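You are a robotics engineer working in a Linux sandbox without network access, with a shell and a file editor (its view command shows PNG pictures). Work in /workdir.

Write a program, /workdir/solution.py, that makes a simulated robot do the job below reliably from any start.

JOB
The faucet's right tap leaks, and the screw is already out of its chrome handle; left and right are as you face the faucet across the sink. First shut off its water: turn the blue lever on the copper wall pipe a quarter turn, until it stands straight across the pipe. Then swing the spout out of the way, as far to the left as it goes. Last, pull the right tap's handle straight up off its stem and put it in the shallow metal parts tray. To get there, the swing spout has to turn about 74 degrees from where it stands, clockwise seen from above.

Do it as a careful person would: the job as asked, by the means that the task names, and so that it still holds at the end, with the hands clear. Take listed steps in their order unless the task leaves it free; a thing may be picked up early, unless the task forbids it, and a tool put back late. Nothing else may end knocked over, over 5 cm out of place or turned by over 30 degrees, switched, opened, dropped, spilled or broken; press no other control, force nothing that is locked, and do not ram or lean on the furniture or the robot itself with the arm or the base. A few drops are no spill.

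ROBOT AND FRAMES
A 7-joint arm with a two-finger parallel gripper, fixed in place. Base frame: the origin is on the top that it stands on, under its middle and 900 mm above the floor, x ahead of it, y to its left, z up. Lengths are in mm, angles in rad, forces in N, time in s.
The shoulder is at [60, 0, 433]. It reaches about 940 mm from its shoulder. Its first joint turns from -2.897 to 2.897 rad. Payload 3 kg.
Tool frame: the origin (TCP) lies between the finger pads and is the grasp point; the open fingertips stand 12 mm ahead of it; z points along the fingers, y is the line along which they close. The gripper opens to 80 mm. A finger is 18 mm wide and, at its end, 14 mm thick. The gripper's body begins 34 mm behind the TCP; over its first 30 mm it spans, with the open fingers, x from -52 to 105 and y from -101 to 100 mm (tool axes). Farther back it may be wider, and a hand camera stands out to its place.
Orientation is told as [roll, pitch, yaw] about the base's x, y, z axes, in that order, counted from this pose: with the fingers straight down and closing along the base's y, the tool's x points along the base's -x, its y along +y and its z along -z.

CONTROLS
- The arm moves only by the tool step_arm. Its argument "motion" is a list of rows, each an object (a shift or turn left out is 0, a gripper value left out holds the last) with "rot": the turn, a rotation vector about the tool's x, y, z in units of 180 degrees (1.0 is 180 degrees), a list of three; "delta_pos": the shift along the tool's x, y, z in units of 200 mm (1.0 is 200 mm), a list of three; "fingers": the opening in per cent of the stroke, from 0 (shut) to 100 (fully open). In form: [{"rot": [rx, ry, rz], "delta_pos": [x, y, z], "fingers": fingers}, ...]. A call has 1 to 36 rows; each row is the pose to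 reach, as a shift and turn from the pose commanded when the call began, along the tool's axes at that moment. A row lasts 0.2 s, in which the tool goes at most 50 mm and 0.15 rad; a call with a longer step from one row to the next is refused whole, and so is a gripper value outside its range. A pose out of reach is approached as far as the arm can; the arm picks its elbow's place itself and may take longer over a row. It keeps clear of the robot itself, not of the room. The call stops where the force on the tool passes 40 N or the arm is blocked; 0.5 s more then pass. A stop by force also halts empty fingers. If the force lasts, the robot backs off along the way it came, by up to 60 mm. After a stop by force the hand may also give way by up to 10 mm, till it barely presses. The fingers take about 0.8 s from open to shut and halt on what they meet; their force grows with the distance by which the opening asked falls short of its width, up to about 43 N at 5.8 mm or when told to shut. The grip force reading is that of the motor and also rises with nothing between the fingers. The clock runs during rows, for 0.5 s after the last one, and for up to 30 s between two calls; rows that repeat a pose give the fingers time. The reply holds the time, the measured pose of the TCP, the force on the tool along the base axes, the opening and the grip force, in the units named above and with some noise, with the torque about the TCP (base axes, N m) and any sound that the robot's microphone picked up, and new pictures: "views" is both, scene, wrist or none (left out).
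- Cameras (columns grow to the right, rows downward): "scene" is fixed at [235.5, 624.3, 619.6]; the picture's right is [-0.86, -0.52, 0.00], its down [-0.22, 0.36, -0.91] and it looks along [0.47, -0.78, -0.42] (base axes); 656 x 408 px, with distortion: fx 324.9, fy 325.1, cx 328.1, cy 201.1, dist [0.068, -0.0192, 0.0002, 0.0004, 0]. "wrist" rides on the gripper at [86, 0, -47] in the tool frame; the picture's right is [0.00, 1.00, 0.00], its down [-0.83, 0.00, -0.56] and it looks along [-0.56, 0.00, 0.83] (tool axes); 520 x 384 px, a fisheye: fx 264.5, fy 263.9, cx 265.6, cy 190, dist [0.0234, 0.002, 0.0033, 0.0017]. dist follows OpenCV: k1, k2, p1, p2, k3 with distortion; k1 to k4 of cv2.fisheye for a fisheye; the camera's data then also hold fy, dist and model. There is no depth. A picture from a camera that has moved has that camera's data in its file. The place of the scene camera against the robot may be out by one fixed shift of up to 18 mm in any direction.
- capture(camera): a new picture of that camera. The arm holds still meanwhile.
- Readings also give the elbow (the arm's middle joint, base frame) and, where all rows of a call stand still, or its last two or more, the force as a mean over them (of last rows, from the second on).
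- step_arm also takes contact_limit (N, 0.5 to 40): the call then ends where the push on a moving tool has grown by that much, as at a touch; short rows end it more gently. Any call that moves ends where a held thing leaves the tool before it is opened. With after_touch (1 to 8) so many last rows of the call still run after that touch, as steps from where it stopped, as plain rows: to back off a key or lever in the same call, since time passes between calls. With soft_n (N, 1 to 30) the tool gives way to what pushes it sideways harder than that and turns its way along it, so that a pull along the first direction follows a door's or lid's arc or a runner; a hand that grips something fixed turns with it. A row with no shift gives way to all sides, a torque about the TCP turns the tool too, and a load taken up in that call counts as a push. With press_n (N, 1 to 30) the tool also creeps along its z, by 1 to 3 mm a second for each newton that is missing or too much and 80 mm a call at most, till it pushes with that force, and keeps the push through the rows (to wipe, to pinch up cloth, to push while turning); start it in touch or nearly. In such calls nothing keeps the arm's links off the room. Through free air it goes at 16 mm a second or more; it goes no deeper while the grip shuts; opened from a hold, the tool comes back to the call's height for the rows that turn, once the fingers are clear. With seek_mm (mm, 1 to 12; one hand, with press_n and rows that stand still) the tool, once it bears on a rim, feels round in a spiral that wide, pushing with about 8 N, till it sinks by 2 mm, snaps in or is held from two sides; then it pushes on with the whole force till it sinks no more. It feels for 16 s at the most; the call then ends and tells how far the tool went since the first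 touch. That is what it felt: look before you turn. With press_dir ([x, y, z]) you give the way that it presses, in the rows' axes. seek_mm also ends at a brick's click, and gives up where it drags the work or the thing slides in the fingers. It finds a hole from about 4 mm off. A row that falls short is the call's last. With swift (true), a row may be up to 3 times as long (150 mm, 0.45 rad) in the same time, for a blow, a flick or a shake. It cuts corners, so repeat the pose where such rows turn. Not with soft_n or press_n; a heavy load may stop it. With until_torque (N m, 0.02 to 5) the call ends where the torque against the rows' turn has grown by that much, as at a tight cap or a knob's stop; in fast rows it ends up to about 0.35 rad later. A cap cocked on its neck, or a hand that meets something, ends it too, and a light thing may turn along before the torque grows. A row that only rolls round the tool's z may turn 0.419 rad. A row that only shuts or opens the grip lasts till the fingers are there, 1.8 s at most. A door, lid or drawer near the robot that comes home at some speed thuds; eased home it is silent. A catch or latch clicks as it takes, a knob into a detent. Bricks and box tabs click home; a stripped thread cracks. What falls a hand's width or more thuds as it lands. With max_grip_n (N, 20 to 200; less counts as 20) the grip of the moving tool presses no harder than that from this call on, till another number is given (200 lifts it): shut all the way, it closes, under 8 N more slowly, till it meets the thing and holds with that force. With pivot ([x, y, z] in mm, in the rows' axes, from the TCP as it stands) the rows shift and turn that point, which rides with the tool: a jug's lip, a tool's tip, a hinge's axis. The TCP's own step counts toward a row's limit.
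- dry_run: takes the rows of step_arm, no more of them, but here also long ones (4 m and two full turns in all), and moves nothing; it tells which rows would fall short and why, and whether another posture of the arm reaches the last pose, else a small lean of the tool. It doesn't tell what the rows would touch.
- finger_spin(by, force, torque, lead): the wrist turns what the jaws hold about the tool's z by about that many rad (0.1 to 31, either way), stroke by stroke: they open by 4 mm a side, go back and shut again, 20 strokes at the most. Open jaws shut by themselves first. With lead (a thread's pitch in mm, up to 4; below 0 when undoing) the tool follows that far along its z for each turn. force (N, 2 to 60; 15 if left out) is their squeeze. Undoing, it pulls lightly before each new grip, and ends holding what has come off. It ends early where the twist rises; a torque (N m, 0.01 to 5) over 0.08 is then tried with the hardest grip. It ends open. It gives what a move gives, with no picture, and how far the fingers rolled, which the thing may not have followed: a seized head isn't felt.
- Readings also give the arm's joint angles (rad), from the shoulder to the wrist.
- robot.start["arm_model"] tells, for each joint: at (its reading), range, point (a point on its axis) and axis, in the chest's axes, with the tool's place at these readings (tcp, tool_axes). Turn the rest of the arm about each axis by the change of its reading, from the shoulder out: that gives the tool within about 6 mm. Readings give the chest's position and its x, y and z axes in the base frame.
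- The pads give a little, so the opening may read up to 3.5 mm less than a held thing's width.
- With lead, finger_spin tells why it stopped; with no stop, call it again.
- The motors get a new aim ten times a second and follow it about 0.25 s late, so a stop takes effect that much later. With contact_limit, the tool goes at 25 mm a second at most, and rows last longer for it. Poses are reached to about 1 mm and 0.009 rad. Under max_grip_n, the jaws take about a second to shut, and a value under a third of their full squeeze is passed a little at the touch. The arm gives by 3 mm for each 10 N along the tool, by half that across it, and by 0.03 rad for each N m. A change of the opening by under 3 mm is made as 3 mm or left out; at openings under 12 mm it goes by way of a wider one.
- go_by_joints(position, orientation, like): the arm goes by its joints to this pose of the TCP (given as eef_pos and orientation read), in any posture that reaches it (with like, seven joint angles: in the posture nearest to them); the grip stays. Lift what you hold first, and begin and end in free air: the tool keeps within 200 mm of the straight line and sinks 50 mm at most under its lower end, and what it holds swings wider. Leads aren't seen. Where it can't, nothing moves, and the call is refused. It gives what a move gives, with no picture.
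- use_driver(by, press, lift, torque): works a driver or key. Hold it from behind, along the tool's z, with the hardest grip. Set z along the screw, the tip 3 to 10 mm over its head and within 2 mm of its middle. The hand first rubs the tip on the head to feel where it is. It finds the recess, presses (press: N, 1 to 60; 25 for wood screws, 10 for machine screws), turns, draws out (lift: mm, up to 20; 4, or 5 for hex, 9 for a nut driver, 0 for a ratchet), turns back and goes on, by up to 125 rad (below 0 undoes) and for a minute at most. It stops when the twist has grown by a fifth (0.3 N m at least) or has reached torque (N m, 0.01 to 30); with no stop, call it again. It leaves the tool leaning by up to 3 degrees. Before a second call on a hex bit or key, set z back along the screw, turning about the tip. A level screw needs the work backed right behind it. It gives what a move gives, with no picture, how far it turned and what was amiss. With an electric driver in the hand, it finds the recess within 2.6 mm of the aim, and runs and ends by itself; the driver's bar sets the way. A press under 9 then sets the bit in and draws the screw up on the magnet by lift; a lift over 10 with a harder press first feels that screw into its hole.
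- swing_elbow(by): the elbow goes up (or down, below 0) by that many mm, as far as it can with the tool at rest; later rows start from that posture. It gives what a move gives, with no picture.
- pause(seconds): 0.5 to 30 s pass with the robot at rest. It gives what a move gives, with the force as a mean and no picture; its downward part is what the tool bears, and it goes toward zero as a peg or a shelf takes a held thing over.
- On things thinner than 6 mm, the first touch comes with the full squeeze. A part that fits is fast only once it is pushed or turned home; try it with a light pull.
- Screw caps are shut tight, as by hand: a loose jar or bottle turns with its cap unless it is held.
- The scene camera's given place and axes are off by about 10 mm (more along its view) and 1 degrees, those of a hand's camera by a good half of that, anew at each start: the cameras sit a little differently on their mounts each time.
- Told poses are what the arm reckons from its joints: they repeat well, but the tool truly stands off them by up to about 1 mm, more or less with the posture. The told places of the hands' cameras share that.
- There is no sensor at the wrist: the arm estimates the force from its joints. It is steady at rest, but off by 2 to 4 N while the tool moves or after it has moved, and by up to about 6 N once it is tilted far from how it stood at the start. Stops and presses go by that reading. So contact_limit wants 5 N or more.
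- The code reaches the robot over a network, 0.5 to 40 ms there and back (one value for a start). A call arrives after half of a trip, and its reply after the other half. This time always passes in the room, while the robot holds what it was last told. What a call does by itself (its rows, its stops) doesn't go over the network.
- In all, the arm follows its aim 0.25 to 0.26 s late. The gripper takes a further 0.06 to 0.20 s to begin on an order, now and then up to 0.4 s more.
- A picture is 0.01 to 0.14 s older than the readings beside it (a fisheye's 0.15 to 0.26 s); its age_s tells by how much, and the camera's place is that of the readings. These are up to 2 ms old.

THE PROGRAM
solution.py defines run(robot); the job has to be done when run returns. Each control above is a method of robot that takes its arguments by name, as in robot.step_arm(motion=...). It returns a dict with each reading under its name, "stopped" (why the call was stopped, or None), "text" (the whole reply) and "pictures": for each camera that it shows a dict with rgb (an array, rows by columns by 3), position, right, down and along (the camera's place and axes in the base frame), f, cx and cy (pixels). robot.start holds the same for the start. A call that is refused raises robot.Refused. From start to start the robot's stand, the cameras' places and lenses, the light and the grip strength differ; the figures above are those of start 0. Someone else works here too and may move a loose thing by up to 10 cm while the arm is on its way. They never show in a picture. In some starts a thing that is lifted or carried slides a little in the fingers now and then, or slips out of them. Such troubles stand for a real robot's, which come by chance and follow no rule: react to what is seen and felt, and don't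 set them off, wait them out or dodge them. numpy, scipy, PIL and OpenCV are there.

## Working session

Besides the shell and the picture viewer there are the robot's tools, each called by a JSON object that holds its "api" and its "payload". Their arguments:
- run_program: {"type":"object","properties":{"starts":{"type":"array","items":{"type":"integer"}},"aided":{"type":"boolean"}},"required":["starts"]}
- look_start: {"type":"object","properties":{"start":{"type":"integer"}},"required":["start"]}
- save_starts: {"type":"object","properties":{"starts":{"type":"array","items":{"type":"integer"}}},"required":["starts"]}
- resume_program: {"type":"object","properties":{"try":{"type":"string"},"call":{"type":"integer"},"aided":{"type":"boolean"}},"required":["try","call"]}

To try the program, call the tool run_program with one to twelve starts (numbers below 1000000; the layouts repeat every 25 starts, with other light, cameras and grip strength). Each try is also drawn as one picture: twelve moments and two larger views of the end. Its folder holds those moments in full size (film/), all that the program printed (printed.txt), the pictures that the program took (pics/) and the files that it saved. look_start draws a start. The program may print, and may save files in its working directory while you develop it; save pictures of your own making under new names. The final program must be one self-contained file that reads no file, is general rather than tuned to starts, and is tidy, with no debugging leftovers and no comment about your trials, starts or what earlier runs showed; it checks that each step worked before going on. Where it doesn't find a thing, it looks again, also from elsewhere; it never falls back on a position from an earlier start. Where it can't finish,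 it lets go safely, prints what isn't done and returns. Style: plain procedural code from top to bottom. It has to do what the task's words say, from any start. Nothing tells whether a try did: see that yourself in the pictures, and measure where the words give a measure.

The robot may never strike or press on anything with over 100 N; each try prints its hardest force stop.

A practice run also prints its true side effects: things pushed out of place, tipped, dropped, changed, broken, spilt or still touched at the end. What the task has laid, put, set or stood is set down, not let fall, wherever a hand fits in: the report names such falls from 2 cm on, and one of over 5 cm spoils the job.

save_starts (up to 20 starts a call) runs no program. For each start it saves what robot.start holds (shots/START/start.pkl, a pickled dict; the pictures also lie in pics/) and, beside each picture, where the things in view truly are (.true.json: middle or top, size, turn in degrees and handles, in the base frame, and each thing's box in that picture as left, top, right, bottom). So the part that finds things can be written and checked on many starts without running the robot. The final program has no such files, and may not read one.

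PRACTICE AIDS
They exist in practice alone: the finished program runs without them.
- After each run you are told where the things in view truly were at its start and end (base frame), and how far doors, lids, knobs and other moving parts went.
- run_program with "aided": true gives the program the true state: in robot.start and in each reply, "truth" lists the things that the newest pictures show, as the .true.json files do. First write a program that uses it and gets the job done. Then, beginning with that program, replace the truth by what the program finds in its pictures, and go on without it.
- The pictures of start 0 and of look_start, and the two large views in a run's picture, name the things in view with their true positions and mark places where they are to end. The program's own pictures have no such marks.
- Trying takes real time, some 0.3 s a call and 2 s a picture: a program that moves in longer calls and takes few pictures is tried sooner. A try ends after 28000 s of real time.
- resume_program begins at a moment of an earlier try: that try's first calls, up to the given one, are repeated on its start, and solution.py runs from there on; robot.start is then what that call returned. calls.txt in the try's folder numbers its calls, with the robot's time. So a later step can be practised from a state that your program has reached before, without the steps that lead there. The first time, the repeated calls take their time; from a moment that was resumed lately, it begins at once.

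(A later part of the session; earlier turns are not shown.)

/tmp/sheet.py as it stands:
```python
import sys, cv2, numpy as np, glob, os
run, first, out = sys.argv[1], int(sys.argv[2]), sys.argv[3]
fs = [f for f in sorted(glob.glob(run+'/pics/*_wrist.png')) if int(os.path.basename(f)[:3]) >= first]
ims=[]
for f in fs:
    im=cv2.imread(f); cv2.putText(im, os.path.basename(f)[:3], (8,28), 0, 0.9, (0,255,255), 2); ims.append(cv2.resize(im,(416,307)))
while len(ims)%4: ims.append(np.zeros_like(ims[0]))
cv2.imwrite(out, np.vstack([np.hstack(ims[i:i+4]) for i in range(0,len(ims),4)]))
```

{"api": "run_program", "payload": {"starts": [143]}}

```text
start 143: the program ran to its end; ended at 188 s after 127 calls; force stops 0; side effects: none; picture: runs/034_start143/film.png
truly, at the start (base frame, mm): cold shut-off valve middle [562.0, 392.0, 285.0], turned to 90.0 degrees (shut 0.0, open 90.0); swing spout middle [110.0, 719.0, 121.0], turned to 17.0 degrees (shut -60.0, open 60.0); hot shut-off valve middle [452.0, 502.0, 230.0], turned to -0.0 degrees (shut 0.0, open 90.0); thread tape spool middle [498.0, 265.0, 8.0], turned -45.0 degrees; worn washer middle [438.0, 333.0, 6.0], turned -45.0 degrees; lid middle [576.0, 223.0, 24.0], turned -45.0 degrees; small o-ring middle [415.0, 359.0, 5.0], turned -45.0 degrees; parts tray middle [385.0, 350.0, 7.0], turned -45.0 degrees
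truly, at the end (base frame, mm): cold shut-off valve middle [600.0, 354.0, 230.0], turned to -0.0 degrees (shut 0.0, open 90.0); swing spout middle [77.0, 795.0, 121.0], turned to -60.0 degrees (shut -60.0, open 60.0); cold tap middle [177.0, 742.0, 55.0], turned to 0.0 degrees (shut 0.0, open 180.0); cold tap handle middle [368.0, 372.0, 28.0], turned -44.0 degrees; parts tray middle [385.0, 350.0, 7.0], turned -45.0 degrees; new washer middle [392.0, 386.0, 6.0], turned -45.0 degrees; small o-ring middle [415.0, 359.0, 5.0], turned -45.0 degrees; worn washer middle [438.0, 333.0, 6.0], turned -45.0 degrees; hot shut-off valve middle [452.0, 502.0, 230.0], turned to -0.0 degrees (shut 0.0, open 90.0); thread tape spool middle [498.0, 265.0, 8.0], turned -45.0 degrees; flat screwdriver middle [169.0, 276.0, 13.0], turned -111.0 degrees; combination wrench middle [297.0, 198.0, 5.0], turned -103.0 degrees; cold index cap middle [551.0, 340.0, 2.0], turned -45.0 degrees; cold handle screw middle [594.0, 297.0, 6.0], turned -45.0 degrees; adjustable spanner middle [361.0, 120.0, 8.0], turned -111.0 degrees; lid middle [576.0, 223.0, 24.0], turned -45.0 degrees
truly, parts that move: cold shut-off valve turns from 0 (shut) to 90 (open) degrees: 90 at the start, -0 to 90 on the way, -0 at the end; swing spout turns from -60 (shut) to 60 (open) degrees: 17 at the start, -60 to 17 on the way, -60 at the end; hot shut-off valve turns from 0 (shut) to 90 (open) degrees: -0 at the start, -0 to -0 on the way, -0 at the end; spout outlet turns from 0 (shut) to 0 (open) degrees: 0 at the start, 0 to 0 on the way, 0 at the end; aerators drawer slides from 0 (shut) to 115 (open) mm: 0 at the start, 0 to 0 on the way, 0 at the end; nuts drawer slides from 0 (shut) to 115 (open) mm: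 0 at the start, 0 to 0 on the way, 0 at the end; caps drawer slides from 0 (shut) to 115 (open) mm: 0 at the start, 0 to 0 on the way, 0 at the end; cold tap turns from 0 (shut) to 180 (open) degrees: 0 at the start, 0 to 0 on the way, 0 at the end
Done: shut the valve
Done: swing the spout to the left
Done: put the handle in the tray
```

```bash
cd /workdir && tail -n +80 runs/034_start143/calls.txt | tr '\n' ';'; echo; echo captures $(grep -c capture runs/034_start143/calls.txt) dry $(grep -c dry_run runs/034_start143/calls.txt); python3 /tmp/sheet.py runs/034_start143 94 /tmp/s143.png; md5sum solution.py
```

```text
80 121.4 s capture;81 124.2 s step_arm;82 124.2 s capture;83 126.2 s step_arm;84 126.2 s capture;85 126.7 s dry_run;86 127.8 s step_arm;87 128.9 s step_arm;88 128.9 s capture;89 129.9 s step_arm;90 132.9 s step_arm;91 134.0 s step_arm;92 136.1 s step_arm;93 136.8 s step_arm;94 137.9 s step_arm;95 139.3 s step_arm;96 140.6 s step_arm;97 145.0 s step_arm;98 146.2 s go_by_joints;99 150.9 s step_arm;100 150.9 s capture;101 153.7 s step_arm;102 153.8 s capture;103 155.7 s step_arm;104 155.8 s capture;105 156.2 s dry_run;106 157.5 s step_arm;107 158.6 s step_arm;108 158.6 s capture;109 159.8 s step_arm;110 162.8 s step_arm;111 164.4 s step_arm;112 170.9 s step_arm;113 171.6 s step_arm;114 171.6 s capture;115 172.6 s step_arm;116 173.3 s step_arm;117 177.3 s step_arm;118 178.4 s step_arm;119 179.3 s step_arm;120 180.8 s step_arm;121 181.8 s step_arm;122 183.5 s step_arm;123 183.6 s capture;124 186.3 s step_arm;125 186.4 s capture;126 188.3 s step_arm;127 188.4 s capture;
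captures 30 dry 2
05c81c4a2a5f20cf53d361c6e26a124e  solution.py
```

View /tmp/s143.png

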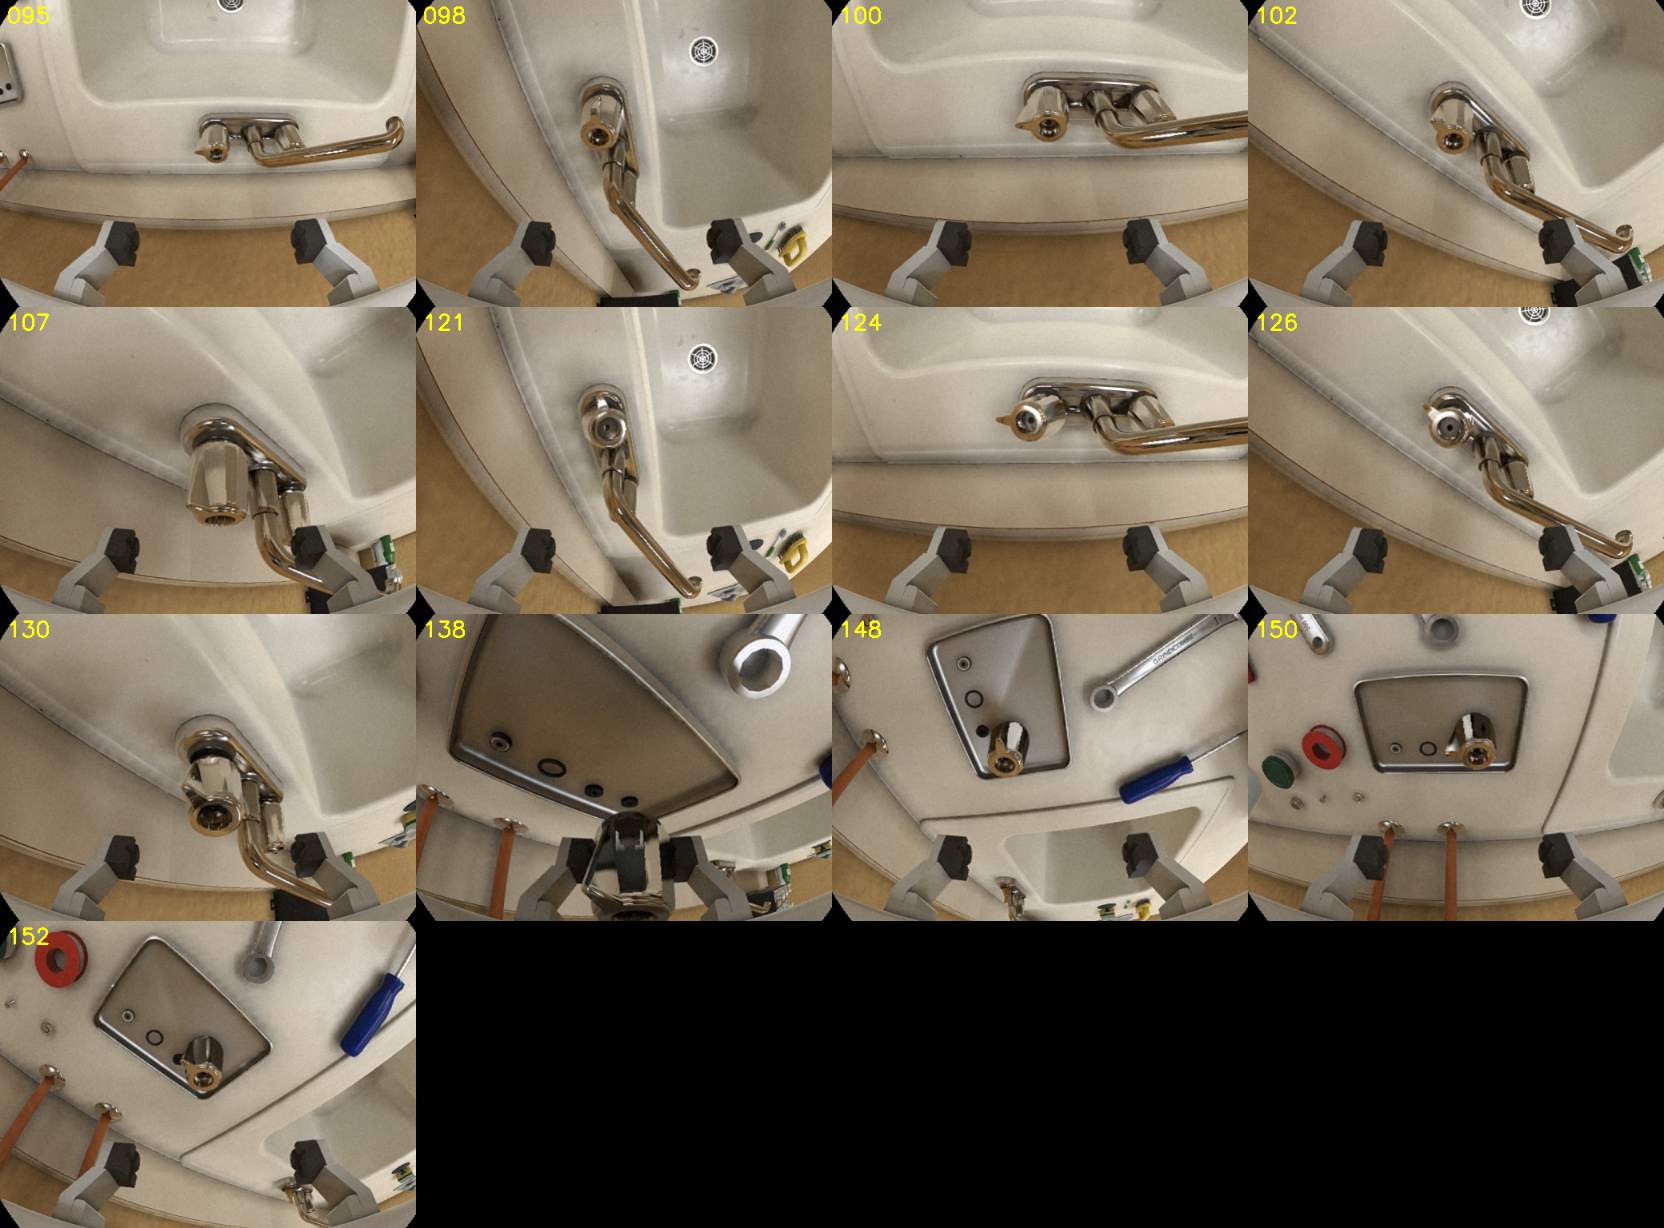

